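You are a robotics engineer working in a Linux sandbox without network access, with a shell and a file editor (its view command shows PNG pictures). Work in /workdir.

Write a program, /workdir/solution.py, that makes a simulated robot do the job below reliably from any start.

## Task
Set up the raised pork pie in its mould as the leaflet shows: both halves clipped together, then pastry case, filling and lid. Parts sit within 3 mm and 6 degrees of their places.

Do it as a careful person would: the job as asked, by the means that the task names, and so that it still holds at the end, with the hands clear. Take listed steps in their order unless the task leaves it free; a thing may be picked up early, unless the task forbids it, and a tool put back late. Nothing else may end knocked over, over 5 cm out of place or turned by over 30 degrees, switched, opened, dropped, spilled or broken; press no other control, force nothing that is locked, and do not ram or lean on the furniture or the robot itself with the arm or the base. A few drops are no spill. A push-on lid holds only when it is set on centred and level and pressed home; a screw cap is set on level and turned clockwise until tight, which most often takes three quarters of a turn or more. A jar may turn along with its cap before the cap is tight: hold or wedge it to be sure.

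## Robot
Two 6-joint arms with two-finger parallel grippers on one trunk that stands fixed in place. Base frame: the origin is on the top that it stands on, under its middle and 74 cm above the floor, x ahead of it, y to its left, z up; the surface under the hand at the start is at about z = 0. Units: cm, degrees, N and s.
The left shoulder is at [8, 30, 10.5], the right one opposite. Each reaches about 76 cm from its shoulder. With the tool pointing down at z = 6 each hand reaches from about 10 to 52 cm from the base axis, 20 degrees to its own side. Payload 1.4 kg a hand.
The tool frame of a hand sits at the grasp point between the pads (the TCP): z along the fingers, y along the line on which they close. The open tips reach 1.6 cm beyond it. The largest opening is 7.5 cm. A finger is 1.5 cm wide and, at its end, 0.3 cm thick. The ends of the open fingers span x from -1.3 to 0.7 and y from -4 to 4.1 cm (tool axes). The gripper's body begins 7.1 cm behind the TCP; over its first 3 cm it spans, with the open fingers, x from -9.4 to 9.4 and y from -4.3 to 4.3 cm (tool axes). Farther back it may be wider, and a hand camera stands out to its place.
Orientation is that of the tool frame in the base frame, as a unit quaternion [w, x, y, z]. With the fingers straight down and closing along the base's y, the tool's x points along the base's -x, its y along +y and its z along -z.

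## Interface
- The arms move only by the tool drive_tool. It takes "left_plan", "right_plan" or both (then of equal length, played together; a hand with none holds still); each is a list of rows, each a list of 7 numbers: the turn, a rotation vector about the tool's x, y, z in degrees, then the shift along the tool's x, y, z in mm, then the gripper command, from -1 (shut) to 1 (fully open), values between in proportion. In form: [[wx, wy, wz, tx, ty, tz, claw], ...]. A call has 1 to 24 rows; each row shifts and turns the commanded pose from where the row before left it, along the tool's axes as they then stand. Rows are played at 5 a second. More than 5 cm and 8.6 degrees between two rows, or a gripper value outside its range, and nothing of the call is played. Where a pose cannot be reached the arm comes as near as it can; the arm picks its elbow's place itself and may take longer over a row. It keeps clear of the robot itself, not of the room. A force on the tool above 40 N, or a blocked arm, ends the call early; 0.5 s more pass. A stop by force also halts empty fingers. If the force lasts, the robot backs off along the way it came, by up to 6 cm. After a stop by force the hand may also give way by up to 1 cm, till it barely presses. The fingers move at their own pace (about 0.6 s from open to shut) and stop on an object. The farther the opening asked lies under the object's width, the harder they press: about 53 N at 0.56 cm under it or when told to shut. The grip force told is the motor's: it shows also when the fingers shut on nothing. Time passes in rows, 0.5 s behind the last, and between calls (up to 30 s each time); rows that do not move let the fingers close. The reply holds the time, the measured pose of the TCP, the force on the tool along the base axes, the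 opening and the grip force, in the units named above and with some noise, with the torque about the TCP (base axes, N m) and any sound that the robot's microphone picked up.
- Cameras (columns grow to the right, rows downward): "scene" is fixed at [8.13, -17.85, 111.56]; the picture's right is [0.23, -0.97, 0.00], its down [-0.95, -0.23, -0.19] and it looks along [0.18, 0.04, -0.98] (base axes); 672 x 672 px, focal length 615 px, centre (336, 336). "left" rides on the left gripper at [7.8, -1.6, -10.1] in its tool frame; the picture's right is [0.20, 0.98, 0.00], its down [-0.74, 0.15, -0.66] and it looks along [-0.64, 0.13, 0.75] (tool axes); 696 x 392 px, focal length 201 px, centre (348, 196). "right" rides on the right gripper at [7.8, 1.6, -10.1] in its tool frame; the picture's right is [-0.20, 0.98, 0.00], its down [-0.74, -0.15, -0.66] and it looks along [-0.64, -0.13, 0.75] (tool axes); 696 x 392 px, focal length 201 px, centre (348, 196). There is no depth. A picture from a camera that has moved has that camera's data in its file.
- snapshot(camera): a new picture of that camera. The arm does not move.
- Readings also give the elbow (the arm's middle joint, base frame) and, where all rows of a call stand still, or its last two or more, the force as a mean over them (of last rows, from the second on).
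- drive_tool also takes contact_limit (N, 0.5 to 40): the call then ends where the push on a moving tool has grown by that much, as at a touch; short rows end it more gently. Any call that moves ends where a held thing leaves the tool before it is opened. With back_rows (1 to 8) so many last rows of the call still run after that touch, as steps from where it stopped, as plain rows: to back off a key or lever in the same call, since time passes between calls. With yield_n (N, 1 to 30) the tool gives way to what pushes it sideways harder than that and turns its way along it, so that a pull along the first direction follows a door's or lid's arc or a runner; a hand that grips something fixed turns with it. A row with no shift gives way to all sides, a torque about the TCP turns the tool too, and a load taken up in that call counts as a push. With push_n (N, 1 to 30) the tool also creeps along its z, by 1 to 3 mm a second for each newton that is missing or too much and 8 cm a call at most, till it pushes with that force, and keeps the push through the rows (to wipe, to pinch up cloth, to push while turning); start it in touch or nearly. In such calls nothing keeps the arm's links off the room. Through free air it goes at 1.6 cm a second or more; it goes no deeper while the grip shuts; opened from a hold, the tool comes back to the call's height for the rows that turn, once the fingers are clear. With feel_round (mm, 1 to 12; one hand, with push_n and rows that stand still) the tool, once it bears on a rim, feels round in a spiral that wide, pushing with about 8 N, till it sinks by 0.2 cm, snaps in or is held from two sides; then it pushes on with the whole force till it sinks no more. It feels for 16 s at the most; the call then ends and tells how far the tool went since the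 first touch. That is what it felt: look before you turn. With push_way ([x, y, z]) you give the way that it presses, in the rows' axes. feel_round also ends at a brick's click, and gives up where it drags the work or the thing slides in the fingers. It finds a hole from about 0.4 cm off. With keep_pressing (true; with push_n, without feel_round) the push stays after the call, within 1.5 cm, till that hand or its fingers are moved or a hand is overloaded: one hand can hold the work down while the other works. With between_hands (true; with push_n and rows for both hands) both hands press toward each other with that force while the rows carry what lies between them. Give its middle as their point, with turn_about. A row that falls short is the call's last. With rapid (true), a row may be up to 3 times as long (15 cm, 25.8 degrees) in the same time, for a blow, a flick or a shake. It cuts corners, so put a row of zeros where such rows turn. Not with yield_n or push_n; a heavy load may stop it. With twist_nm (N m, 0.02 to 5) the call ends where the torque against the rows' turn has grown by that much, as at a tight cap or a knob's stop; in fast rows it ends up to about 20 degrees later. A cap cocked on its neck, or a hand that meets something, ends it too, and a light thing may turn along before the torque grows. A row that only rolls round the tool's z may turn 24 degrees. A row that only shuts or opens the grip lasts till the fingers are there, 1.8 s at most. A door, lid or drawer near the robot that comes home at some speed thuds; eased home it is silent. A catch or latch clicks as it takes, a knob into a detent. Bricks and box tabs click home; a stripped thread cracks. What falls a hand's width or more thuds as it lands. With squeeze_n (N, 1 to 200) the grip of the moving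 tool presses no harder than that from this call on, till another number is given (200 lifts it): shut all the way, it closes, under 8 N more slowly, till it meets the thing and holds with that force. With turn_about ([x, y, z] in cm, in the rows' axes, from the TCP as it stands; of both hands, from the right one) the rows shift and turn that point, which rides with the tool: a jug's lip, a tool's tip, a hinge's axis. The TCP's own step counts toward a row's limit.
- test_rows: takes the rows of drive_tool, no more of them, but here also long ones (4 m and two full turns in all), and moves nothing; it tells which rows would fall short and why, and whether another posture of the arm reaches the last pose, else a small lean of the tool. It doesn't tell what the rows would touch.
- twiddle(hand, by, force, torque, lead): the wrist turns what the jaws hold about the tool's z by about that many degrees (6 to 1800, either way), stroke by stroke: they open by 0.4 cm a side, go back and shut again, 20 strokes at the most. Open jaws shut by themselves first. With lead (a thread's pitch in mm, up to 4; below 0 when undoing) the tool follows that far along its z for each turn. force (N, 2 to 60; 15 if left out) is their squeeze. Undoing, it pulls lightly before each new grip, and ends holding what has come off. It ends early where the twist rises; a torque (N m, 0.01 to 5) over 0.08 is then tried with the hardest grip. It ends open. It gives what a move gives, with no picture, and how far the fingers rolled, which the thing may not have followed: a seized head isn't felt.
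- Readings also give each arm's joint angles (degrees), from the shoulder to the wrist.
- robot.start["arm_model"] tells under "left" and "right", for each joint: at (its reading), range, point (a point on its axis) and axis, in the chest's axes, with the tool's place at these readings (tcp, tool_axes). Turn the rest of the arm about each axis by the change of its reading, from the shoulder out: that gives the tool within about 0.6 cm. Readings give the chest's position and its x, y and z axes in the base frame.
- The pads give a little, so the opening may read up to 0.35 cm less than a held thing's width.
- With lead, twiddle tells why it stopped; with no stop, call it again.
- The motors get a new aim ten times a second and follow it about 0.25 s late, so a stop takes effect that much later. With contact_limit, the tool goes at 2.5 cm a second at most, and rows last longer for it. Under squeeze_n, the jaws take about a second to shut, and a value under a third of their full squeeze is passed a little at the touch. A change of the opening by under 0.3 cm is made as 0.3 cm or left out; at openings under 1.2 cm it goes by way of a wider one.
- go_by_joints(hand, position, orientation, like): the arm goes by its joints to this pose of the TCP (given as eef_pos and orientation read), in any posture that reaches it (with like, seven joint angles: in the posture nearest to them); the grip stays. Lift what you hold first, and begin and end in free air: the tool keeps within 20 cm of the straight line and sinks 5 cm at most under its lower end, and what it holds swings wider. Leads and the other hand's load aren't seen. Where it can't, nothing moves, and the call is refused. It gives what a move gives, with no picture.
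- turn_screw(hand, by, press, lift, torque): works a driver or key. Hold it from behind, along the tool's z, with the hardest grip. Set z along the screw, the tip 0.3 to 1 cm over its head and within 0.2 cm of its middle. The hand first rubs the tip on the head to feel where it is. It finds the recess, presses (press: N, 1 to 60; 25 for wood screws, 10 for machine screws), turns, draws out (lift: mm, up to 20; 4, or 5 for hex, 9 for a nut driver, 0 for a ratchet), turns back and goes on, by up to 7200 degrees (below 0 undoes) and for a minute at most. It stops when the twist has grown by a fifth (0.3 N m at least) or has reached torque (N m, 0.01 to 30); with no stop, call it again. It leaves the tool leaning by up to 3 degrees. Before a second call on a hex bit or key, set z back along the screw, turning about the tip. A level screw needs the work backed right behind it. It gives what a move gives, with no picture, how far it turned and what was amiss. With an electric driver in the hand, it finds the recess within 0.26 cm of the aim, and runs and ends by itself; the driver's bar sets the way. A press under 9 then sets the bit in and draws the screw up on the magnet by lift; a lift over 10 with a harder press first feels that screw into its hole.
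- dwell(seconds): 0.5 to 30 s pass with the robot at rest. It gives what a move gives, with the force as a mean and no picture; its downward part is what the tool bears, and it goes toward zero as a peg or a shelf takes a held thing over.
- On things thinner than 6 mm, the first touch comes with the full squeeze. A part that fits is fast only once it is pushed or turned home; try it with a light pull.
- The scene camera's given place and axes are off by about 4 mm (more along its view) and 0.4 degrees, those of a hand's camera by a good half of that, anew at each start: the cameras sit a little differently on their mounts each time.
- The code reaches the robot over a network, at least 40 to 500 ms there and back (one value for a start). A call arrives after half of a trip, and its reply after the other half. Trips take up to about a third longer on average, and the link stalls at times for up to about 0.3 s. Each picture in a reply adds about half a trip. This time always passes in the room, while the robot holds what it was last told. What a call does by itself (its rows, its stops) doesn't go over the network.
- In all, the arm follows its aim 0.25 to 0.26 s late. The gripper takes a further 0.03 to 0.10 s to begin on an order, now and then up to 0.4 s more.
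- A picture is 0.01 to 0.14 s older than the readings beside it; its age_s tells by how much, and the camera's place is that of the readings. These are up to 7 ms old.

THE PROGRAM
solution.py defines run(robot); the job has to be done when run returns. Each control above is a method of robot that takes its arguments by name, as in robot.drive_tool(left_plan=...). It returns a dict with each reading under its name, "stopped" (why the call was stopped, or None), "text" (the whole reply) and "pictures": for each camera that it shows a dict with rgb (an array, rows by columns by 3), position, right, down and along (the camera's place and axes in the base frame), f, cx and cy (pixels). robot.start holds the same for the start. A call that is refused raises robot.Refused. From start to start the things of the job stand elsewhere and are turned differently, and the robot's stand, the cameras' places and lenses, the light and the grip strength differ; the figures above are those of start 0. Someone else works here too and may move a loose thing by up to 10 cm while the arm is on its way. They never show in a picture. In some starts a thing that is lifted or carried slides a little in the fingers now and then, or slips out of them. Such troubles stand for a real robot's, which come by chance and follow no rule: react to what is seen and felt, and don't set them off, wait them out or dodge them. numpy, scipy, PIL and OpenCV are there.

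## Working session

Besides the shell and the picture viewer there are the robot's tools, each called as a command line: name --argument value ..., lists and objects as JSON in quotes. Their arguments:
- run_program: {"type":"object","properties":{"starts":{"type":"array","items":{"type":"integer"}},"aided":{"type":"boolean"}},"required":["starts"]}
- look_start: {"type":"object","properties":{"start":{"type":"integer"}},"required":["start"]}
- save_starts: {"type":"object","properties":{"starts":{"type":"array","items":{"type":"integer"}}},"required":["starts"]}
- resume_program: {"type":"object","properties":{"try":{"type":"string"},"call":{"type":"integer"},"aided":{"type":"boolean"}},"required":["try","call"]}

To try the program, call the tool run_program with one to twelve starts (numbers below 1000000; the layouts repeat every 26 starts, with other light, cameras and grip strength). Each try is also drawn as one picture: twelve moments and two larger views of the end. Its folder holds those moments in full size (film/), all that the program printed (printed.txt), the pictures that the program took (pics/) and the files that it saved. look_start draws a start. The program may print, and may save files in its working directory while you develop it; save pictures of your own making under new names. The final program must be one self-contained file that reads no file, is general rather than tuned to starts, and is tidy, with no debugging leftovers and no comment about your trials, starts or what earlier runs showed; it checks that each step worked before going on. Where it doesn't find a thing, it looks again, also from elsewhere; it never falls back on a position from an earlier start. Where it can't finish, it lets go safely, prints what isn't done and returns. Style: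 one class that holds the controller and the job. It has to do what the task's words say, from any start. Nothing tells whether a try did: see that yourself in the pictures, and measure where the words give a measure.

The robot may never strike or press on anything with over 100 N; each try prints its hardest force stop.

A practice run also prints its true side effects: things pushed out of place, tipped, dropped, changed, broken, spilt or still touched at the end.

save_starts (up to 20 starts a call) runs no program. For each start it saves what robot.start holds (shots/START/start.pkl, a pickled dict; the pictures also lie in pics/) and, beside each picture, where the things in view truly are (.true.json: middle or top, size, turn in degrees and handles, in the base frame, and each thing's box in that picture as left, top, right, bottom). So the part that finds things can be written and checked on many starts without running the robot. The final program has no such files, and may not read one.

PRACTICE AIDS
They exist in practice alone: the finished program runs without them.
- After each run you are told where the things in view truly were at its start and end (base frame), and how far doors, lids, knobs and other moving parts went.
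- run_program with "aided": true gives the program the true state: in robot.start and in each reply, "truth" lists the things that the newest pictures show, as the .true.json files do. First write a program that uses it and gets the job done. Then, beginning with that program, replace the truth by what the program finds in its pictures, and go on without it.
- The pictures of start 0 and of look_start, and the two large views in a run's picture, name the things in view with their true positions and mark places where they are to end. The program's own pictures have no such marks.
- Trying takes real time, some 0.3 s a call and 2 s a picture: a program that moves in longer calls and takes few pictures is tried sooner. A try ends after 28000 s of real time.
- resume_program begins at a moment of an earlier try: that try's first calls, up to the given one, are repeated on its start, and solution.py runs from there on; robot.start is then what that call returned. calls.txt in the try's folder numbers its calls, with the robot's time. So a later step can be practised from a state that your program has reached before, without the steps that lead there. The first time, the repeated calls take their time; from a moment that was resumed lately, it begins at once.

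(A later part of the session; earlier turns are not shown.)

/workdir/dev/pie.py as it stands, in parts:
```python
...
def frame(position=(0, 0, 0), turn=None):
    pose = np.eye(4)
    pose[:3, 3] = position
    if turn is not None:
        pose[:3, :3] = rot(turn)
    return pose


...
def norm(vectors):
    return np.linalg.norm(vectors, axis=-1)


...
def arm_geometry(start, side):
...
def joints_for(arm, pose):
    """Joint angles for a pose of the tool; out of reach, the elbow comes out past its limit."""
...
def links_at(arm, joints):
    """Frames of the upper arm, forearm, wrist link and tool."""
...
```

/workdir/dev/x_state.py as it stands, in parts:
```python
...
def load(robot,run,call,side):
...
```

```bash
cd /workdir && sed -n 4,100p runs/048_start147/dev.log | cut -c1-175 | grep -v "^ *[0-9]*  *stock$" | sed -n 1,95p
```

```text
  7  take half left 2.5 [-0.48 3.20 4.60|0.0 -20.0 0.0]  [-16. -27. 142.  42.  20.  61.]
  9   glide l 3 [26. 22. 12.] miss [0.03 0.15 0.04]
 10  look l fix 0.77 brd 0.76
 10  inspect half 0.67 [-27.43 -8.47 0.87|13.2 -6.5 11.3] e(-0.0 0.0 0.0 1 15/14)
 10  take half left 2.5 [-0.48 3.20 4.60|0.0 -20.0 0.0]  [-17. -28. 143.  41.  19.  60.]
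 11   glide l 1 [26. 22.  9.] miss [ 0.09  0.03 -0.09]
 12  look l fix 0.19 brd 0.81 half 0.62/0.9[-27.39 -8.44 10.1] e(0.0 -0.1 0.0 0 15/14)
 13   glide l 1 [27. 22.  6.] miss [-0.08 -0.01 -0.04]
 14  look l fix 0.16 brd 0.80 half 0.53/0.9[-27.36 -8.51 10.1] e(-0.0 -0.1 0.0 0 14/14)
 15   nudge J4 -0.47(-0.33)
 16  look l fix 0.01 brd 0.81 half 0.54/0.9[-27.36 -8.53 10.1] e(-0.0 -0.1 0.0 0 14/14)
 17  fingers 0 -> 0.23 53.5 N
 18   glide l 1 [26. 22.  9.] miss [-0.27  0.06 -0.07]
 19  look l fix 0.10 brd 0.81 held 0.51 at [-27.34 -9.20 2.21|12.9 -6.6 11.4] e(0.0 -0.0 -0.1 -0 14/14) Fz-1.1
 21   glide l 1 [37. -7. 13.] miss [-0.14  0.33 -1.04]
 22  look l fix 1.56 brd 0.87 held 0.52 at [-0.38 0.62 4.23|-2.1 2.5 -0.0] e(-0.0 0.2 0.2 -0 3/4) Fz-0.7 base 0.61/0.6[0.06 -0.03 0.1] base 0.61/0.6[0.06 -0.03 0.1]
 23   glide l 1 [37. -7. 13.] miss [-0.55  0.6  -2.93]
 24  look l fix 0.13 brd 0.88 held 0.52 at [-0.70 0.34 3.99|-2.5 2.9 0.3] e(0.0 0.3 0.1 0 4/4) Fz-2.6 base 0.62/0.6[0.04 -0.01 -0.2] base 0.62/0.6[0.04 -0.01 -0.2]
 25   glide l 1 [38. -7. 13.] miss [-0.44  0.41 -2.  ]
 26  look l fix 0.03 brd 0.87 held 0.53 at [-0.59 0.48 4.80|-2.1 2.3 -0.1] e(0.0 0.2 0.1 -0 3/3) Fz-1.1 base 0.64/0.6[0.04 -0.01 -0.0] base 0.64/0.6[0.04 -0.01 -0.0]
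 27   glide l 1 [38. -7. 13.] miss [-0.48  0.52 -2.43]
 28  look l fix 0.08 brd 0.88 held 0.51 at [-0.63 0.46 4.38|-2.2 2.6 -0.1] e(0.0 0.2 0.1 -0 3/4) Fz0.1 base 0.62/0.6[0.01 -0.02 -0.1] base 0.62/0.6[0.01 -0.02 -0.1]
 29   glide l 1 [38. -7. 13.] miss [-0.47  0.43 -1.86]
 30  look l fix 0.03 brd 0.87 held 0.51 at [-0.65 0.46 4.94|-1.9 2.3 -0.3] e(-0.0 0.1 0.2 -0 3/3) Fz-0.6 base 0.63/0.6[0.03 -0.02 0.1] base 0.63/0.6[0.03 -0.02 0.1]
 31   glide l 1 [38. -7. 13.] miss [-0.49  0.43 -2.06]
 32  look l fix 0.05 brd 0.87 held 0.53 at [-0.58 0.48 4.73|-1.9 2.2 0.2] e(0.0 0.2 0.2 0 3/3) Fz-0.9 base 0.62/0.6[0.04 -0.01 -0.1] base 0.62/0.6[0.04 -0.01 -0.1]
 33   glide l 1 [38. -7. 13.] miss [-0.49  0.45 -2.16]
 34  look l fix 0.04 brd 0.88 held 0.51 at [-0.64 0.48 4.67|-2.0 2.4 -0.2] e(0.0 0.2 0.2 -0 3/3) Fz-1.1 base 0.64/0.6[0.06 -0.03 -0.0] base 0.64/0.6[0.06 -0.03 -0.0]
 34  SETBACK the hand cannot be lined up
 35   glide l 1 [37. -6. 17.] miss [-0.08 -0.01 -4.48]
 38   glide l 3 [33. 18.  9.] miss [ 0.13 -0.16  0.08]
 39  look l fix 0.26 brd 0.89 held 0.55 at [-22.11 0.06 2.39|0.5 0.1 90.0] e(-0.2 -0.0 0.1 -0 0/0) Fz-1.3
 40   glide l 1 [33. 18.  7.] miss [ 0.09 -0.12  0.17]
 41  look l fix 0.03 brd 0.88 held 0.54 at [-22.30 0.16 0.91|0.0 -0.6 90.3] e(-0.1 0.0 0.1 -1 1/1) Fz-1.1
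 42   nudge J2 1.78(-0.47)
 43  fingers 1.43 -> 1.45 0.0 N
 44   glide l 1 [33. 18. 10.] miss [ 0.22 -0.17  0.44]
 46   glide l 3 [ 1. 57. 16.] miss [-0.14  0.52 -0.06]
 47  take half left 3.3 [-0.48 3.20 4.60|0.0 -20.0 0.0]  [-25.  -2. 121.  43.  -8. -23.]
 49   glide l 2 [33. 18. 12.] miss [ 0.12 -0.09 -0.04]
 50  look l fix 0.03 brd 0.87
 50  inspect half 0.57 [-22.29 0.17 1.50|0.0 -0.0 90.3] e(0.1 0.0 0.0 -1 0/0)
 50  take half left 3.3 [-0.48 3.20 4.60|0.0 -20.0 0.0]  [-24.  -1. 120.  43.  -8. -23.]
 51   glide l 1 [33. 18.  9.] miss [ 0.07 -0.03 -0.04]
 52  look l fix 0.06 brd 0.89 half 0.54/0.9[-22.29 0.23 90.5] e(0.1 0.0 0.0 -0 0/0)
 53   glide l 1 [33. 18.  6.] miss [ 0.12 -0.12 -0.05]
 54  look l fix 0.16 brd 0.87 half 0.53/0.9[-22.31 0.33 90.5] e(0.2 0.1 0.0 -1 0/0)
 55  look l fix 0.03 brd 0.85 half 0.51/0.9[-22.31 0.36 90.4] e(0.2 0.1 0.0 -1 0/0)
 56  fingers 0 -> 0.25 53.8 N
 57   glide l 1 [34. 18.  9.] miss [-0.13  0.03 -0.14]
 58  look l fix 0.04 brd 0.89 held 0.55 at [-22.34 0.36 2.83|-0.7 -0.1 92.3] e(0.3 0.0 -0.1 0 1/1) Fz-2.1
 61   glide l 3 [38. -7. 13.] miss [-0.34  0.44 -2.79]
 62  look l fix 0.10 brd 0.87 held 0.49 at [-0.74 0.66 4.02|-2.2 2.6 0.2] e(0.0 0.2 0.2 0 3/4) Fz-0.4 base 0.63/0.6[0.10 -0.02 -0.1] base 0.63/0.6[0.10 -0.02 -0.1]
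 63   glide l 1 [38. -7. 13.] miss [-0.32  0.44 -2.24]
 64  look l fix 0.05 brd 0.88 held 0.53 at [-0.69 0.64 4.53|-2.0 2.4 -0.0] e(-0.0 0.2 0.2 -0 3/4) Fz-1.5 base 0.66/0.6[0.14 -0.04 -0.1] base 0.66/0.6[0.14 -0.04 -0.1]
 65   glide l 1 [38. -7. 13.] miss [-0.35  0.56 -2.41]
 66  look l fix 0.04 brd 0.88 held 0.51 at [-0.71 0.60 4.43|-2.0 2.5 -0.1] e(0.0 0.2 0.2 -0 3/4) Fz-0.7 base 0.63/0.6[0.11 -0.04 -0.1] base 0.63/0.6[0.11 -0.04 -0.1]
 67   glide l 1 [37. -7. 13.] miss [-0.36  0.52 -2.54]
 68  look l fix 0.05 brd 0.87 held 0.50 at [-0.67 0.64 4.27|-1.9 2.4 -0.1] e(-0.0 0.2 0.1 -0 3/4) Fz-0.7 base 0.63/0.6[0.10 -0.05 -0.1] base 0.63/0.6[0.10 -0.05 -0.1]
 69   glide l 1 [37. -7. 13.] miss [-0.3   0.47 -2.26]
 70  look l fix 0.04 brd 0.87 held 0.51 at [-0.71 0.58 4.52|-2.0 2.5 -0.1] e(0.0 0.2 0.2 -0 3/4) Fz-0.8 base 0.64/0.6[0.12 -0.03 -0.1] base 0.64/0.6[0.12 -0.03 -0.1]
 71   glide l 1 [38. -7. 13.] miss [-0.35  0.51 -2.36]
 72  look l fix 0.02 brd 0.87 held 0.52 at [-0.66 0.61 4.45|-1.9 2.4 -0.0] e(0.0 0.2 0.2 -0 3/4) Fz0.0 base 0.63/0.6[0.10 -0.04 -0.2] base 0.63/0.6[0.10 -0.04 -0.2]
 73   glide l 1 [38. -7. 13.] miss [-0.29  0.47 -2.07]
 74  look l fix 0.06 brd 0.86 held 0.51 at [-0.63 0.63 4.69|-1.8 2.2 -0.3] e(-0.0 0.2 0.1 -0 3/3) Fz-1.4 base 0.64/0.6[0.11 -0.03 0.1] base 0.64/0.6[0.11 -0.03 0.1]
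 74  SETBACK the hand cannot be lined up
 75   glide l 1 [37. -6. 17.] miss [-0.07  0.05 -5.12]
 77   glide l 3 [33. 18.  9.] miss [-0.05 -0.1  -0.19]
 78  look l fix 0.08 brd 0.89 held 0.54 at [-22.30 -0.03 2.30|-0.2 0.5 90.1] e(0.0 0.0 -0.0 0 0/1) Fz-0.9
 79   glide l 1 [33. 18.  7.] miss [-0.08 -0.02  0.  ]
 80  look l fix 0.03 brd 0.88 held 0.51 at [-22.46 0.01 0.75|0.2 -0.0 90.1] e(0.0 -0.0 0.0 0 0/1) Fz0.3
 81   nudge J2 1.49(-0.41)
 82  fingers 1.45 -> 1.45 0.1 N
 83   glide l 1 [33. 18. 10.] miss [ 0.12 -0.08  0.25]
 85   glide l 3 [ 1. 57. 16.] miss [-0.01  0.63  0.01]
 86  take half left 3.4 [-0.31 3.20 4.58|0.0 -30.0 0.0]  [-27. -10. 130.  32. -13. -23.]
 88   glide l 2 [33. 19. 12.] miss [ 0.17 -0.14  0.02]
 89  look l fix 0.06 brd 0.88
 89  inspect half 0.63 [-22.37 -0.18 1.50|-0.0 -0.0 90.5] e(0.1 0.0 -0.0 -0 0/0)
 89  take half left 3.4 [-0.31 3.20 4.58|0.0 -30.0 0.0]  [-27.  -9. 130.  32. -13. -24.]
 90   glide l 1 [33. 18.  9.] miss [ 0.08 -0.05 -0.08]
 91  look l fix 0.06 brd 0.89 half 0.08/0.8[-22.37 -0.18 90.5] e(5.3 1.6 -0.0 -0 0/0)
 91  SETBACK the mould half is not where it was
 92   glide l 1 [33. 18. 13.] miss [ 0.05 -0.02 -0.19]
 94   glide l 2 [ 1. 57. 16.] miss [-0.01  0.6  -0.03]
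 95  take half right 2.5 [0.48 3.20 4.60|31.3 -0.0 177.3]  [ 37.  45.  57.  61.  -9. -26.]
 98   glide r 5 [45.  1. 12.] miss [ 0.   -0.06 -0.28]
 99  look r fix 0.64 brd 0.85
 99  inspect half 0.49 [-9.54 9.02 1.50|-0.0 0.0 -24.5] e(0.1 -0.0 0.0 1 0/0)
 99  take half right 2.6 [0.48 3.20 4.60|31.3 -0.0 177.3]  [ 37.  45.  55.  61.  -9. -26.]
100   glide r 1 [45.  1.  9.] miss [-0.04 -0.1   0.18]
101  look r fix 0.19 brd 0.87 half 0.55/0.9[-9.50 9.01 -24.4] e(0.1 -0.1 0.0 1 0/0)
102   glide r 1 [45.  1.  6.] miss [0.03 0.07 0.08]
103  look r fix 0.26 brd 0.86 half 0.52/0.9[-9.54 9.00 -24.6] e(0.1 -0.0 0.0 0 0/0)
```

```bash
cd /workdir && sed -n 245,285p runs/048_start148/dev.log | cut -c1-200
```

```text
232   glide r 1 [ 46. -15.  10.] miss [ 0.11 -0.   -0.11]
233  look r fix 0.12 brd 0.85 held 0.56 at [7.16 11.56 2.87|0.4 0.1 -172.2] e(-0.1 -0.0 0.0 1 0/0) Fz-2.0
235   glide r 3 [34. -8. 14.] miss [-0.13 -0.03 -0.7 ]
236  look r fix 0.13 brd 0.86 held 0.56 at [0.04 -0.19 6.45|1.6 -1.3 -179.8] e(-0.0 0.1 -0.1 0 1/1) Fz-0.7 base 0.72/0.4[-0.02 -0.09 -0.4] base 0.72/0.4[-0.02 -0.09 -0.4] half 0.39/0.3[-0.08 -0.03 1.6
237   nudge J3 0.61(+0.04) J4 -0.99(+0.28) J5 0.09(+0.12)
238   nudge J2 -0.09(+0.18) J3 0.00(+0.30) J4 -0.30(-0.16) J5 -0.23(-0.11)
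239   nudge J1 0.00(-0.16) J2 -0.39(+0.31) J4 -0.11(+0.24) J5 0.19(-0.07)
240  look r fix 0.09 brd 0.86 held 0.58 at [0.04 -0.12 5.99|1.7 -1.3 -179.8] e(0.0 0.1 -0.0 0 1/1) Fz-0.7 base 0.72/0.5[-0.03 -0.08 -0.3] base 0.72/0.5[-0.03 -0.08 -0.3] half 0.41/0.3[-0.07 -0.03 1.5]
241   nudge J2 -0.33(+0.06) J4 -0.29(+0.08) J5 0.00(+0.27)
242  look r fix 0.03 brd 0.87 held 0.57 at [0.02 0.04 6.15|1.5 -0.5 -179.7] e(-0.0 0.1 -0.0 0 1/1) Fz-0.9 base 0.70/0.5[-0.09 -0.08 -0.4] base 0.70/0.5[-0.09 -0.08 -0.4] half 0.35/0.3[-0.06 -0.03 1.5]
243   nudge J3 -0.07(+0.10) J5 -0.18(+0.18)
244   nudge J2 -0.10(+0.15) J4 -0.05(+0.23) J5 -0.26(-0.08)
245   nudge J2 -0.09(-0.20) J4 -0.17(+0.07) J5 0.00(+0.30)
246  look r fix 0.04 brd 0.86 held 0.57 at [-0.01 0.02 6.31|1.2 -0.3 -179.6] e(0.0 0.2 0.0 0 1/0) Fz-0.6 base 0.71/0.5[-0.06 -0.08 -0.2] base 0.71/0.5[-0.06 -0.08 -0.2] half 0.39/0.3[-0.05 -0.04 1.5] 
247   nudge J2 0.18(-0.22) J3 0.00(+0.18) J4 -0.12(-0.08) J6 0.35(+0.19)
248   nudge J2 0.08(-0.03) J5 0.05(+0.14) J6 -0.51(+0.04)
249  look r fix 0.06 brd 0.86 held 0.57 at [0.00 0.10 6.24|1.2 -0.0 -179.7] e(0.0 0.1 0.0 0 1/0) Fz-1.9 base 0.71/0.5[-0.06 -0.08 -0.3] base 0.71/0.5[-0.06 -0.08 -0.3] half 0.36/0.3[-0.04 -0.04 1.5] h
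250   nudge J3 0.07(+0.21) J4 0.00(-0.28) J5 -0.22(+0.25) J6 0.00(+0.17)
251   nudge J2 -0.20(-0.18) J3 0.00(+0.36) J5 -0.19(-0.14)
252   nudge J2 -0.11(+0.12) J3 0.00(-0.31) J4 -0.32(-0.20) J5 0.24(-0.16)
253  look r fix 0.07 brd 0.87 held 0.56 at [-0.19 0.21 6.31|0.5 0.4 -179.7] e(0.0 0.1 0.0 0 0/0) Fz-0.1 base 0.71/0.4[-0.05 -0.08 -0.3] base 0.71/0.4[-0.05 -0.08 -0.3] half 0.37/0.3[-0.04 -0.05 1.4] h
254   nudge J2 0.14(+0.01) J3 0.00(-0.15) J4 0.46(-0.13) J5 0.00(+0.28)
255   nudge J2 0.11(-0.18) J3 0.00(+0.37) J4 0.25(-0.16) J5 -0.49(+0.19)
256   nudge J2 0.00(+0.20) J3 -0.16(+0.53) J4 0.00(+0.42) J5 -0.11(-0.21)
257  look r fix 0.06 brd 0.86 held 0.57 at [0.16 -0.44 5.84|1.3 -2.0 -179.9] e(0.0 0.1 0.0 0 2/1) Fz-1.3 base 0.71/0.5[-0.07 -0.05 -0.4] base 0.71/0.5[-0.07 -0.05 -0.4] half 0.35/0.3[-0.02 -0.06 1.5] 
257  SETBACK the hand cannot be lined up
258   glide r 1 [34. -8. 19.] miss [ 0.16  0.12 -0.11]
260   glide r 2 [37. 11. 10.] miss [-0.79 -0.65 -1.64]
261  look r fix 0.22 brd 0.86 held 0.57 at [-17.06 1.74 0.67|-3.8 1.4 131.2] e(0.2 -0.2 0.1 1 3/3) Fz-1.9
262   glide r 1 [37. 11.  8.] miss [-0.74 -0.58 -0.77]
263  look r fix 0.12 brd 0.87 held 0.51 at [-17.41 2.06 0.09|-0.3 1.4 130.9] e(0.1 -0.2 0.1 2 1/0) Fz0.1
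264   nudge J2 0.11(+0.07) J3 0.00(-0.20) J4 0.00(-0.59)
265  fingers 7.2 -> 7.16 0.1 N
266   glide r 1 [37. 10. 11.] miss [-0.46 -0.37 -1.36]
269   glide r 3 [  1. -57.  17.] miss [-0.22 -2.14 -0.38]
270  stock
270  take half right 1.2 [0.68 3.20 4.58|15.7 -0.0 179.3] TRUE-UP [ 37.  27.  84.  63.  -8. -54.]
272   glide r 1 [38. -8. 12.] miss [-0.35 -0.34 -0.28]
273  look r fix 0.04 brd 0.86 base 0.72/0.6[-0.05 -0.09 -0.3] e(0.0 -0.0 -0.1 -0 0/0)
273  inspect half 0.60 [0.22 -0.09 1.84|-0.1 -0.0 0.6] e(-0.1 -0.1 0.0 1 0/0)
273  SEATED half True s0.50 0.24 0.9 [0.27 -0.00 0.30|0.0 -0.0 0.9] TRUE hal(0.1 -0.05 0.0 0/0) hal(0.1 0.05 0.0 0/0) cli(0.15 -0.1 0.0 -1/0) cli(0.15 0 0.0 0/0)
```

```bash
cd /workdir/dev && cat t_cmd.py; export OMP_NUM_THREADS=1; python3 - <<'EOF'
import pickle,sys
from dbg import *
st,calls=pickle.load(open('/workdir/runs/048_start147/calls.pkl','rb'))
for i in list(range(17,40))+[58,59,60,62,74]:
    n,k,r=calls[i]
    if n=='drive_tool':
        print(i+1,len(k.get('left_plan',[])),np.round(r['left_joint angles'],1),r['left_eef_pos'],r['left_force'],r['stopped'],[l[:250] for l in r['text'].split('\n') if 'short' in l or 'limit' in l])
print(calls[22][2]['text'])
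EOF
```

```text
import sys,pickle,glob
from pie import *
np.set_printoptions(precision=2,suppress=True,linewidth=200)
d=glob.glob('../runs/'+sys.argv[1]+'*')[0];side=sys.argv[2];a,b=int(sys.argv[3]),int(sys.argv[4])
start,calls=pickle.load(open(d+'/calls.pkl','rb'))
arm=arm_geometry(start,side)
def P(r):
    T=frame(r[side+'_eef_pos']);T[:3,:3]=Rotation.from_quat(np.roll(r[side+'_orientation'],-1)).as_matrix();return T
T=P(start)
for i,(n,k,r) in enumerate(calls,1):
    if n!='drive_tool' or side+'_plan' not in k:continue
    lo=99
    for row in k[side+'_plan']:
        T=T@frame(np.array(row[3:6])/10,row[:3]);lo=min(lo,slack(arm,T))
    if a<=i<=b:print(i,len(k[side+'_plan']),'cmd',joints_for(arm,T).round(1),'read-cmd',joints_for(arm,P(r))-joints_for(arm,T),'slack %.1f'%lo,r['stopped'],'%.1f'%r['clock'])
    if a<=i<=b and len(sys.argv)>5:print(r['text'][:1500])
18 13 [ 17.2 -26.6   0.  135.4  49.7  72.  -58.6] [26.67, 21.98, 8.38] [-0.4, -1.3, -1.1] None []
20 24 [ 41.2  30.6   0.   69.5  65.5  76.4 -43.7] [38.16, 0.6, 10.49] [-1.8, 2.1, -2.4] None []
21 12 [ 47.2  56.1   0.   26.2  88.1  77.2 -40. ] [38.01, -5.92, 10.04] [0.6, -1.1, -0.7] None []
23 11 [ 47.   54.5   0.   29.8  86.6  77.1 -40. ] [37.87, -5.62, 9.78] [-1.1, 1.5, -2.6] None []
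25 12 [ 47.   54.8   0.   27.2  88.1  77.1 -40.3] [37.93, -5.64, 10.58] [0.5, 0.6, -1.1] None []
27 10 [ 46.9  54.4   0.   29.   87.   77.1 -40.3] [37.96, -5.58, 10.2] [1.1, -1.4, 0.1] None []
29 11 [ 46.9  54.3   0.   27.8  87.9  77.1 -40.3] [37.94, -5.55, 10.75] [-0.9, 0.9, -0.6] None []
31 10 [ 47.   53.9   0.   29.1  86.9  77.1 -40.1] [37.97, -5.61, 10.57] [1.3, -1.4, -0.9] None []
33 11 [ 46.9  54.    0.   29.1  87.   77.1 -40.4] [37.96, -5.59, 10.48] [-0.1, 0.1, -1.1] None []
35 16 [ 47.   52.9   0.   27.7  87.9  77.1 -40.4] [37.94, -5.55, 11.96] [-0.6, 0.8, -1.2] None []
36 24 [32.9 21.1  0.  77.  67.6 89.6 -3. ] [38.21, 9.3, 13.25] [1.3, -0.2, 0.2] None []
37 24 [ 23.7   2.    0.  112.   50.5  98.8  23.4] [34.06, 18.56, 8.11] [0.8, 0.1, 0.5] None []
38 1 [ 23.7   2.    0.  112.   50.5  98.8  23.4] [34.06, 18.56, 8.12] [1.0, -0.1, -1.3] None []
40 10 [ 22.9   2.2   0.  115.4  46.4  98.1  23.1] [34.11, 18.79, 6.58] [-0.2, -0.5, -1.1] None []
59 24 [34.5 22.6  0.  74.3 67.4 87.5 -7.7] [38.47, 7.49, 13.57] [-2.0, 1.2, -0.9] None []
60 24 [ 46.8  54.5   0.   28.8  87.2  77.  -41. ] [38.11, -5.54, 10.16] [-2.1, 1.4, -1.7] None []
61 3 [ 46.9  54.2   0.   30.2  86.1  77.  -41.1] [38.08, -5.62, 9.82] [1.6, -0.8, -0.4] None []
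63 12 [ 47.   54.5   0.   28.5  87.3  77.  -41.2] [37.98, -5.68, 10.33] [-0.3, 0.4, -1.5] None []
75 16 [ 47.   52.8   0.   29.1  86.9  77.1 -41.1] [38.02, -5.63, 11.39] [1.9, -0.6, -1.4] None []
clock: 89.3
left_eef_pos: [37.87, -5.62, 9.78]
left_orientation: [0.071, 0.689, 0.712, -0.116]
left_force: [-1.1, 1.5, -2.6]
left_wrist_torque: [0.01, 0.0, -0.01]
left_gripper_width: 0.23
left_grasp_force: 53.4
left_joint angles: [47.0, 54.5, 0.0, 29.8, 86.6, 77.1, -40.0]
left_elbow: [22.0, 12.81, 25.8]
right_eef_pos: [1.3, -56.76, 16.58]
right_orientation: [-0.001, 0.765, 0.643, -0.002]
right_force: [0.1, 0.2, -0.1]
right_wrist_torque: [-0.03, 0.01, 0.0]
right_gripper_width: 7.5
right_grasp_force: 0.0
right_joint angles: [-99.8, 10.1, 0.0, 84.2, 85.5, 90.2, 0.1]
right_elbow: [4.88, -36.48, 36.5]
left joints allow a turn about the tool's z of: [70.0, 0.0]
chest position: [0.01, -0.01, 10.5]
chest axes: [[1.0, 0.0, 0.0], [0.0, 1.0, 0.0], [0.0, 0.0, 1.0]]
```

```bash
cd /workdir/dev && export OMP_NUM_THREADS=1; python3 t_cmd.py 048_start147 left 19 36; python3 - <<'EOF'
import pickle,sys
from dbg import *
st,calls=pickle.load(open('/workdir/runs/048_start147/calls.pkl','rb'))
S=pickle.load(open('/workdir/runs/048_start147/states.pkl','rb'))
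arm=arm_geometry(st,'left')
def P(r,side='left'):
    T=frame(r[side+'_eef_pos']);T[:3,:3]=Rotation.from_quat(np.roll(r[side+'_orientation'],-1)).as_matrix();return T
for s in S:
    if s['side']=='left' and s['call']<70:
        r=[c[2] for c in calls[:s['call']] if c[0]=='drive_tool'][-1]
        print(s['call'],joints_for(arm,s['tool']).round(1),'offset',(joints_for(arm,s['tool'])-joints_for(arm,P(r))).round(1),(s['tool']-P(r))[:3,3].round(1))
print(st['arm_model']['left']['range'])
EOF
```

```text
20 24 cmd [-41.3  31.1  68.3  66.3  13.7  43.4] read-cmd [ 0.13 -0.55  1.36 -0.87 -0.04  0.37] slack 21.7 None 82.6
21 12 cmd [-47.4  54.4  29.   86.4  12.9  39.8] read-cmd [ 0.24  1.76 -3.03  1.84  0.05  0.21] slack 1.0 None 85.7
23 11 cmd [-47.   54.   29.   87.   13.1  40.2] read-cmd [-0.05  0.83  0.19  0.02 -0.3  -0.18] slack 1.0 None 89.3
25 12 cmd [-47.   53.9  29.   87.   13.1  40.6] read-cmd [-0.04  1.   -1.84  1.22 -0.15 -0.22] slack 1.0 None 93.0
27 10 cmd [-47.   53.5  29.   87.   13.   40.4] read-cmd [-0.01  0.81  0.09  0.05 -0.2  -0.07] slack 1.0 None 96.3
29 11 cmd [-46.9  53.1  29.   87.   13.   40.3] read-cmd [-0.04  1.06 -0.84  0.72 -0.1   0.  ] slack 1.0 None 99.8
31 10 cmd [-46.9  53.   29.   87.   13.1  40. ] read-cmd [-0.09  0.65  0.42 -0.25 -0.18  0.09] slack 1.0 None 103.2
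33 11 cmd [-46.9  53.3  29.   87.   13.2  40.5] read-cmd [-0.14  0.4   0.69 -0.34 -0.37 -0.13] slack 1.0 None 106.8
35 16 cmd [-46.9  51.6  29.   87.   12.9  40.5] read-cmd [-0.01  1.2  -1.24  0.93 -0.04 -0.12] slack 1.0 None 111.3
36 24 cmd [-32.8  20.   77.4  67.1  -0.1   2.5] read-cmd [-0.15  1.18 -0.51  0.57  0.45  0.42] slack 1.0 None 117.0
10 [-19.6 -35.5 132.7  55.6  18.8  60.3] offset [-1.7 -4.4  2.2 -1.2 -0.3  0.8] [-0.6 -0.4  0.4]
12 [-17.3 -30.5 137.2  49.2  18.3  59.5] offset [-1.3 -4.7  2.3 -0.9 -0.1  0.9] [-0.6 -0.3  0.4]
14 [-17.4 -28.6 143.2  41.1  18.3  60.2] offset [-1.4 -5.   2.6 -1.  -0.1  0.9] [-0.6 -0.3  0.4]
16 [-17.4 -28.6 143.2  40.3  18.3  60.3] offset [-1.4 -4.9  2.6 -1.  -0.1  0.9] [-0.6 -0.4  0.4]
19 [-18.6 -31.4 138.   48.5  17.8  59.4] offset [-1.5 -4.8  2.5 -1.2 -0.1  0.8] [-0.6 -0.3  0.4]
22 [-48.7  48.9  39.5  79.4  12.5  40.8] offset [-1.5 -7.3 13.5 -8.9 -0.4  0.7] [-0.8 -0.7  0.1]
24 [-48.6  47.8  41.9  78.5  12.6  40.8] offset [-1.5 -7.  12.7 -8.5 -0.3  0.8] [-0.9 -0.7  0.1]
26 [-48.6  48.1  39.6  79.9  12.6  41.1] offset [-1.6 -6.8 12.5 -8.3 -0.3  0.7] [-0.9 -0.8  0.1]
28 [-48.6  47.8  41.1  79.   12.6  41.1] offset [-1.6 -6.5 12.  -8.1 -0.3  0.8] [-0.9 -0.8  0.1]
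30 [-48.6  47.7  40.   79.8  12.6  41.1] offset [-1.6 -6.4 11.8 -7.9 -0.3  0.8] [-0.9 -0.8  0.1]
32 [-48.6  47.3  41.1  78.9  12.6  40.9] offset [-1.6 -6.3 11.6 -7.9 -0.3  0.8] [-0.9 -0.8  0.1]
34 [-48.6  47.4  41.   78.9  12.6  41.1] offset [-1.6 -6.2 11.4 -7.7 -0.2  0.7] [-0.9 -0.8  0.1]
39 [-25.6  -2.1 115.7  48.1  -9.3 -22.7] offset [-1.9 -4.   3.7 -2.4 -0.5  0.7] [-0.9 -0.5  0.3]
41 [-24.8  -1.9 119.   44.1  -8.6 -22.5] offset [-1.9 -4.1  3.7 -2.4 -0.5  0.7] [-0.9 -0.5  0.3]
50 [-24.7  -3.4 108.6  56.4  -8.5 -23.6] offset [-1.9 -4.   3.6 -2.4 -0.5  0.6] [-0.9 -0.5  0.3]
52 [-24.4  -2.5 114.5  49.6  -8.4 -23.4] offset [-1.6 -3.2  2.8 -2.2 -0.3  0.8] [-0.6 -0.4  0.3]
54 [-24.3  -0.5 119.7  42.6  -8.3 -23.3] offset [-1.3 -3.   2.7 -2.3 -0.3  0.9] [-0.5 -0.4  0.3]
55 [-24.2  -0.4 119.7  42.6  -8.3 -23.2] offset [-1.3 -2.9  2.6 -2.3 -0.3  0.9] [-0.4 -0.4  0.3]
58 [-24.3  -1.5 114.1  49.7  -8.3 -23.3] offset [-1.3 -2.9  2.7 -2.3 -0.4  0.8] [-0.5 -0.4  0.2]
62 [-48.4  48.1  41.4  78.5  12.7  41.8] offset [-1.5 -6.  11.  -7.5 -0.3  0.7] [-0.8 -0.7  0.1]
64 [-48.5  48.2  39.9  79.6  12.6  41.9] offset [-1.5 -6.3 11.6 -7.9 -0.4  0.7] [-0.8 -0.8  0.1]
66 [-48.5  47.9  40.8  79.1  12.6  41.9] offset [-1.5 -6.4 11.7 -8.  -0.3  0.8] [-0.8 -0.7  0.1]
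68 [-48.5  47.7  41.5  78.4  12.6  41.9] offset [-1.5 -6.1 11.2 -7.7 -0.4  0.8] [-0.8 -0.7  0.1]
[[-148.0, 173.0], [-88.0, 118.0], [0.0, 0.0], [2.0, 175.0], [-88.0, 88.0], [2.0, 178.0], [-118.0, 118.0]]
```

```bash
cd /workdir/dev && export OMP_NUM_THREADS=1; cat > /tmp/offs.py <<'EOF'
import pickle,sys,glob
sys.path.insert(0,'/workdir/dev')
from dbg import *
def P(r,side):
    T=frame(r[side+'_eef_pos']);T[:3,:3]=Rotation.from_quat(np.roll(r[side+'_orientation'],-1)).as_matrix();return T
out={}
for d in sorted(glob.glob('/workdir/runs/04[278]_*')):
    try:st,calls=pickle.load(open(d+'/calls.pkl','rb'));S=pickle.load(open(d+'/states.pkl','rb'))
    except Exception as e:continue
    for side in('left','right'):
        arm=arm_geometry(st,side);rows=[]
        for s in S:
            if s['side']!=side:continue
            r=[c[2] for c in calls[:s['call']] if c[0]=='drive_tool'][-1]
            a,b=joints_for(arm,s['tool']),joints_for(arm,P(r,side))
            w=[norm(links_at(arm,j)[2][:3,3]-links_at(arm,j)[0][:3,3]) for j in(a,b)]
            rows.append([*b,*(a-b),w[0]-w[1],(a-b)[1:4].sum()])
        if rows:out[d[-12:],side]=np.array(rows)
    del calls
pickle.dump(out,open('/tmp/offs.pkl','wb'))
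for k,R in out.items():
    t=''
    for lo,hi in((20,45),(45,65),(65,95),(95,125),(125,175)):
        m=(R[:,2]>=lo)&(R[:,2]<hi)
        t+=' | %5.1f %4.1f %4.1f'%(np.median(R[m,8]),np.median(R[m,12]),np.median(R[m,13])) if m.any() else ' |'+' '*16
    print(k[0],k[1][0],t,' minJ3 %.0f maxJ4 %.0f'%(R[:,2].min(),R[:,3].max()))
print(arm)
EOF
python3 /tmp/offs.py
```

```text
042_start106 r  |                 |                 |   0.0 -0.0  2.7 |  -0.5  0.2  2.4 |   0.1 -0.0  2.9  minJ3 82 maxJ4 83
042_start110 l  |                 |  -3.3  0.6  1.9 |  -2.1  0.5  1.9 |  -1.4  0.4  1.1 |  -1.3  0.5  1.7  minJ3 59 maxJ4 82
042_start110 r  |   2.2 -0.3  1.5 |   1.5 -0.3  1.4 |   1.0 -0.2  1.3 |   0.1 -0.0  0.9 |   0.3 -0.1  0.5  minJ3 38 maxJ4 82
042_start111 l  |                 |   2.0 -0.4  0.8 |   1.8 -0.4  0.8 |   0.5 -0.2 -0.0 |  -0.1  0.0  0.7  minJ3 58 maxJ4 83
042_start111 r  |                 |                 |  -0.6  0.2  1.0 |  -0.2  0.1  0.7 |   0.0 -0.0  0.7  minJ3 69 maxJ4 81
042_start112 r  |                 |                 |  -3.2  0.8  3.8 |  -2.5  0.9  3.3 |  -1.8  0.7  4.3  minJ3 66 maxJ4 78
042_start125 l  |                 |  -2.6  0.5  1.6 |  -2.1  0.5  1.4 |  -2.7  0.8  1.4 |  -0.7  0.3  0.6  minJ3 47 maxJ4 82
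042_start125 r  |   4.3 -0.5 -2.0 |   1.6 -0.3 -1.8 |   2.2 -0.6 -2.5 |   1.4 -0.5 -2.6 |   1.0 -0.4 -2.7  minJ3 38 maxJ4 86
042_start128 l  |                 |                 |  -4.9  1.3  0.3 |                 |  -5.1  1.9  1.0  minJ3 76 maxJ4 71
042_start128 r  |                 |  -0.9  0.2  1.3 |  -4.6  1.2  4.4 |  -6.4  2.0  4.2 |  -1.8  0.7  4.6  minJ3 62 maxJ4 82
047_start106 r  |                 |                 |  -2.2  0.6  2.8 |  -0.6  0.2  2.2 |   1.1 -0.4  3.1  minJ3 72 maxJ4 83
047_start107 r  |                 |  -2.1  0.4  2.0 |  -1.7  0.4  1.8 |  -1.5  0.5  1.7 |  -1.0  0.4  1.6  minJ3 65 maxJ4 79
047_start109 r  |                 |                 |   1.1 -0.3 -1.5 |   0.8 -0.3 -1.5 |   0.2 -0.1 -1.5  minJ3 79 maxJ4 80
047_start114 r  |                 |   4.4 -0.9 -1.9 |   3.9 -1.1 -3.1 |   2.6 -0.9 -3.2 |   2.4 -0.9 -3.0  minJ3 63 maxJ4 82
047_start116 r  |   0.6 -0.0  0.4 |   0.3 -0.1  0.5 |  -1.9  0.5  0.5 |  -3.1  0.9  0.6 |  -1.9  0.7  0.1  minJ3 33 maxJ4 80
047_start117 r  |                 |                 |   2.3 -0.5 -1.1 |   1.3 -0.5 -1.3 |   1.0 -0.4 -1.4  minJ3 67 maxJ4 83
047_start118 r  |                 |  -0.1  0.0  1.5 |  -0.3  0.1  1.1 |  -0.2  0.1  0.7 |  -0.2  0.1  0.7  minJ3 47 maxJ4 82
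047_start120 r  |  -1.8  0.2  0.8 |  -2.5  0.4  1.0 |  -1.4  0.4  1.0 |  -1.3  0.4  1.0 |  -0.7  0.3  1.0  minJ3 42 maxJ4 78
047_start136 l  |                 |  -1.1  0.2  1.9 |  -0.2  0.0  1.7 |   0.1 -0.0  1.3 |   0.0 -0.0  1.3  minJ3 61 maxJ4 82
047_start136 r  |   4.4 -0.5  1.2 |   2.9 -0.5  1.1 |   2.2 -0.5  1.0 |   0.9 -0.3  0.7 |   0.7 -0.3  0.6  minJ3 35 maxJ4 83
047_start138 r  |                 |                 |  -4.6  1.1  3.7 |  -3.9  1.3  3.7 |                  minJ3 67 maxJ4 77
048_start131 l  |                 |   6.3 -1.1 -2.9 |   4.4 -1.3 -3.2 |   4.3 -1.4 -3.6 |                  minJ3 54 maxJ4 87
048_start131 r  |   4.3 -0.5  1.3 |                 |   1.9 -0.5  1.1 |   2.0 -0.6  0.9 |   1.3 -0.5  1.0  minJ3 37 maxJ4 82
048_start144 r  |                 |                 |  -1.8  0.5  0.6 |  -0.2  0.1  1.1 |  -0.3  0.1  0.3  minJ3 83 maxJ4 84
048_start147 l  |  11.6 -1.0 -2.6 |   4.8 -1.0 -2.9 |   4.2 -1.0 -2.7 |   2.9 -1.0 -2.6 |   2.5 -1.0 -3.3  minJ3 26 maxJ4 88
048_start147 r  |   4.4 -0.5 -0.6 |   1.7 -0.3 -0.4 |   2.9 -0.8 -1.1 |   2.6 -0.9 -1.3 |   1.9 -0.7 -1.3  minJ3 32 maxJ4 85
048_start148 l  |                 |                 |  -5.2  1.1  2.7 |  -2.6  0.9  2.0 |                  minJ3 69 maxJ4 79
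048_start148 r  |   6.6 -0.7 -3.0 |   3.6 -0.6 -3.2 |   2.3 -0.6 -3.7 |   2.0 -0.6 -3.8 |   1.1 -0.4 -3.8  minJ3 34 maxJ4 85
048_start149 l  |                 |  -2.0  0.4 -0.1 |  -1.5  0.4 -0.3 |  -1.5  0.5 -0.7 |  -1.3  0.5 -0.5  minJ3 63 maxJ4 85
048_start149 r  |                 |  -2.3  0.4  2.8 |  -2.2  0.5  2.7 |  -2.3  0.8  1.6 |  -1.2  0.5  2.2  minJ3 55 maxJ4 84
048_start150 r  |                 |  -3.1  0.5  2.6 |  -8.3  1.9  3.3 |  -4.7  1.6  3.3 |  -4.2  1.6  3.7  minJ3 55 maxJ4 81
048_start151 l  |                 |  -3.0  0.5  1.4 |  -3.2  0.7  1.2 |  -2.1  0.6  0.5 |  -1.3  0.5  0.8  minJ3 46 maxJ4 79
048_start151 r  |  -2.1  0.2 -2.0 |  -1.8  0.3 -1.9 |   0.0 -0.0 -2.5 |   0.2 -0.1 -2.6 |  -0.5  0.2 -2.4  minJ3 37 maxJ4 87
048_start152 l  |                 |                 |  -1.7  0.5  1.9 |  -1.2  0.4  2.3 |                  minJ3 95 maxJ4 85
048_start152 r  |                 |  -1.7  0.3 -1.1 |  -1.2  0.3 -1.4 |  -1.3  0.4 -1.5 |  -1.1  0.4 -1.9  minJ3 53 maxJ4 86
048_start153 l  |   3.6 -0.4  0.3 |   1.9 -0.3  0.1 |   1.4 -0.3 -0.1 |   0.7 -0.2 -0.3 |   0.4 -0.2  0.1  minJ3 29 maxJ4 85
048_start153 r  |  -2.3  0.2  2.4 |  -1.6  0.2  2.6 |  -1.2  0.3  2.9 |  -1.3  0.4  2.8 |  -1.7  0.6  2.9  minJ3 39 maxJ4 79
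048_start154 l  |                 |                 |  -3.6  0.9  0.9 |  -3.3  1.0  0.9 |  -3.3  1.2  0.8  minJ3 80 maxJ4 70
048_start154 r  |                 | -10.6  1.7  5.1 |  -7.3  1.7  4.5 |  -5.4  1.7  4.0 |  -3.2  1.2  5.8  minJ3 62 maxJ4 81
namespace(foot=array([  5.99, -30.01,  10.5 ]), out=np.float64(2.0041207548448767), upper=np.float64(26.39837305592903), fore=np.float64(25.223611953881626), link=np.float64(7.4004842525462795), bend=-13.764551718856282, wrist=array([ -4.41,   0.  , -16.63]))
```

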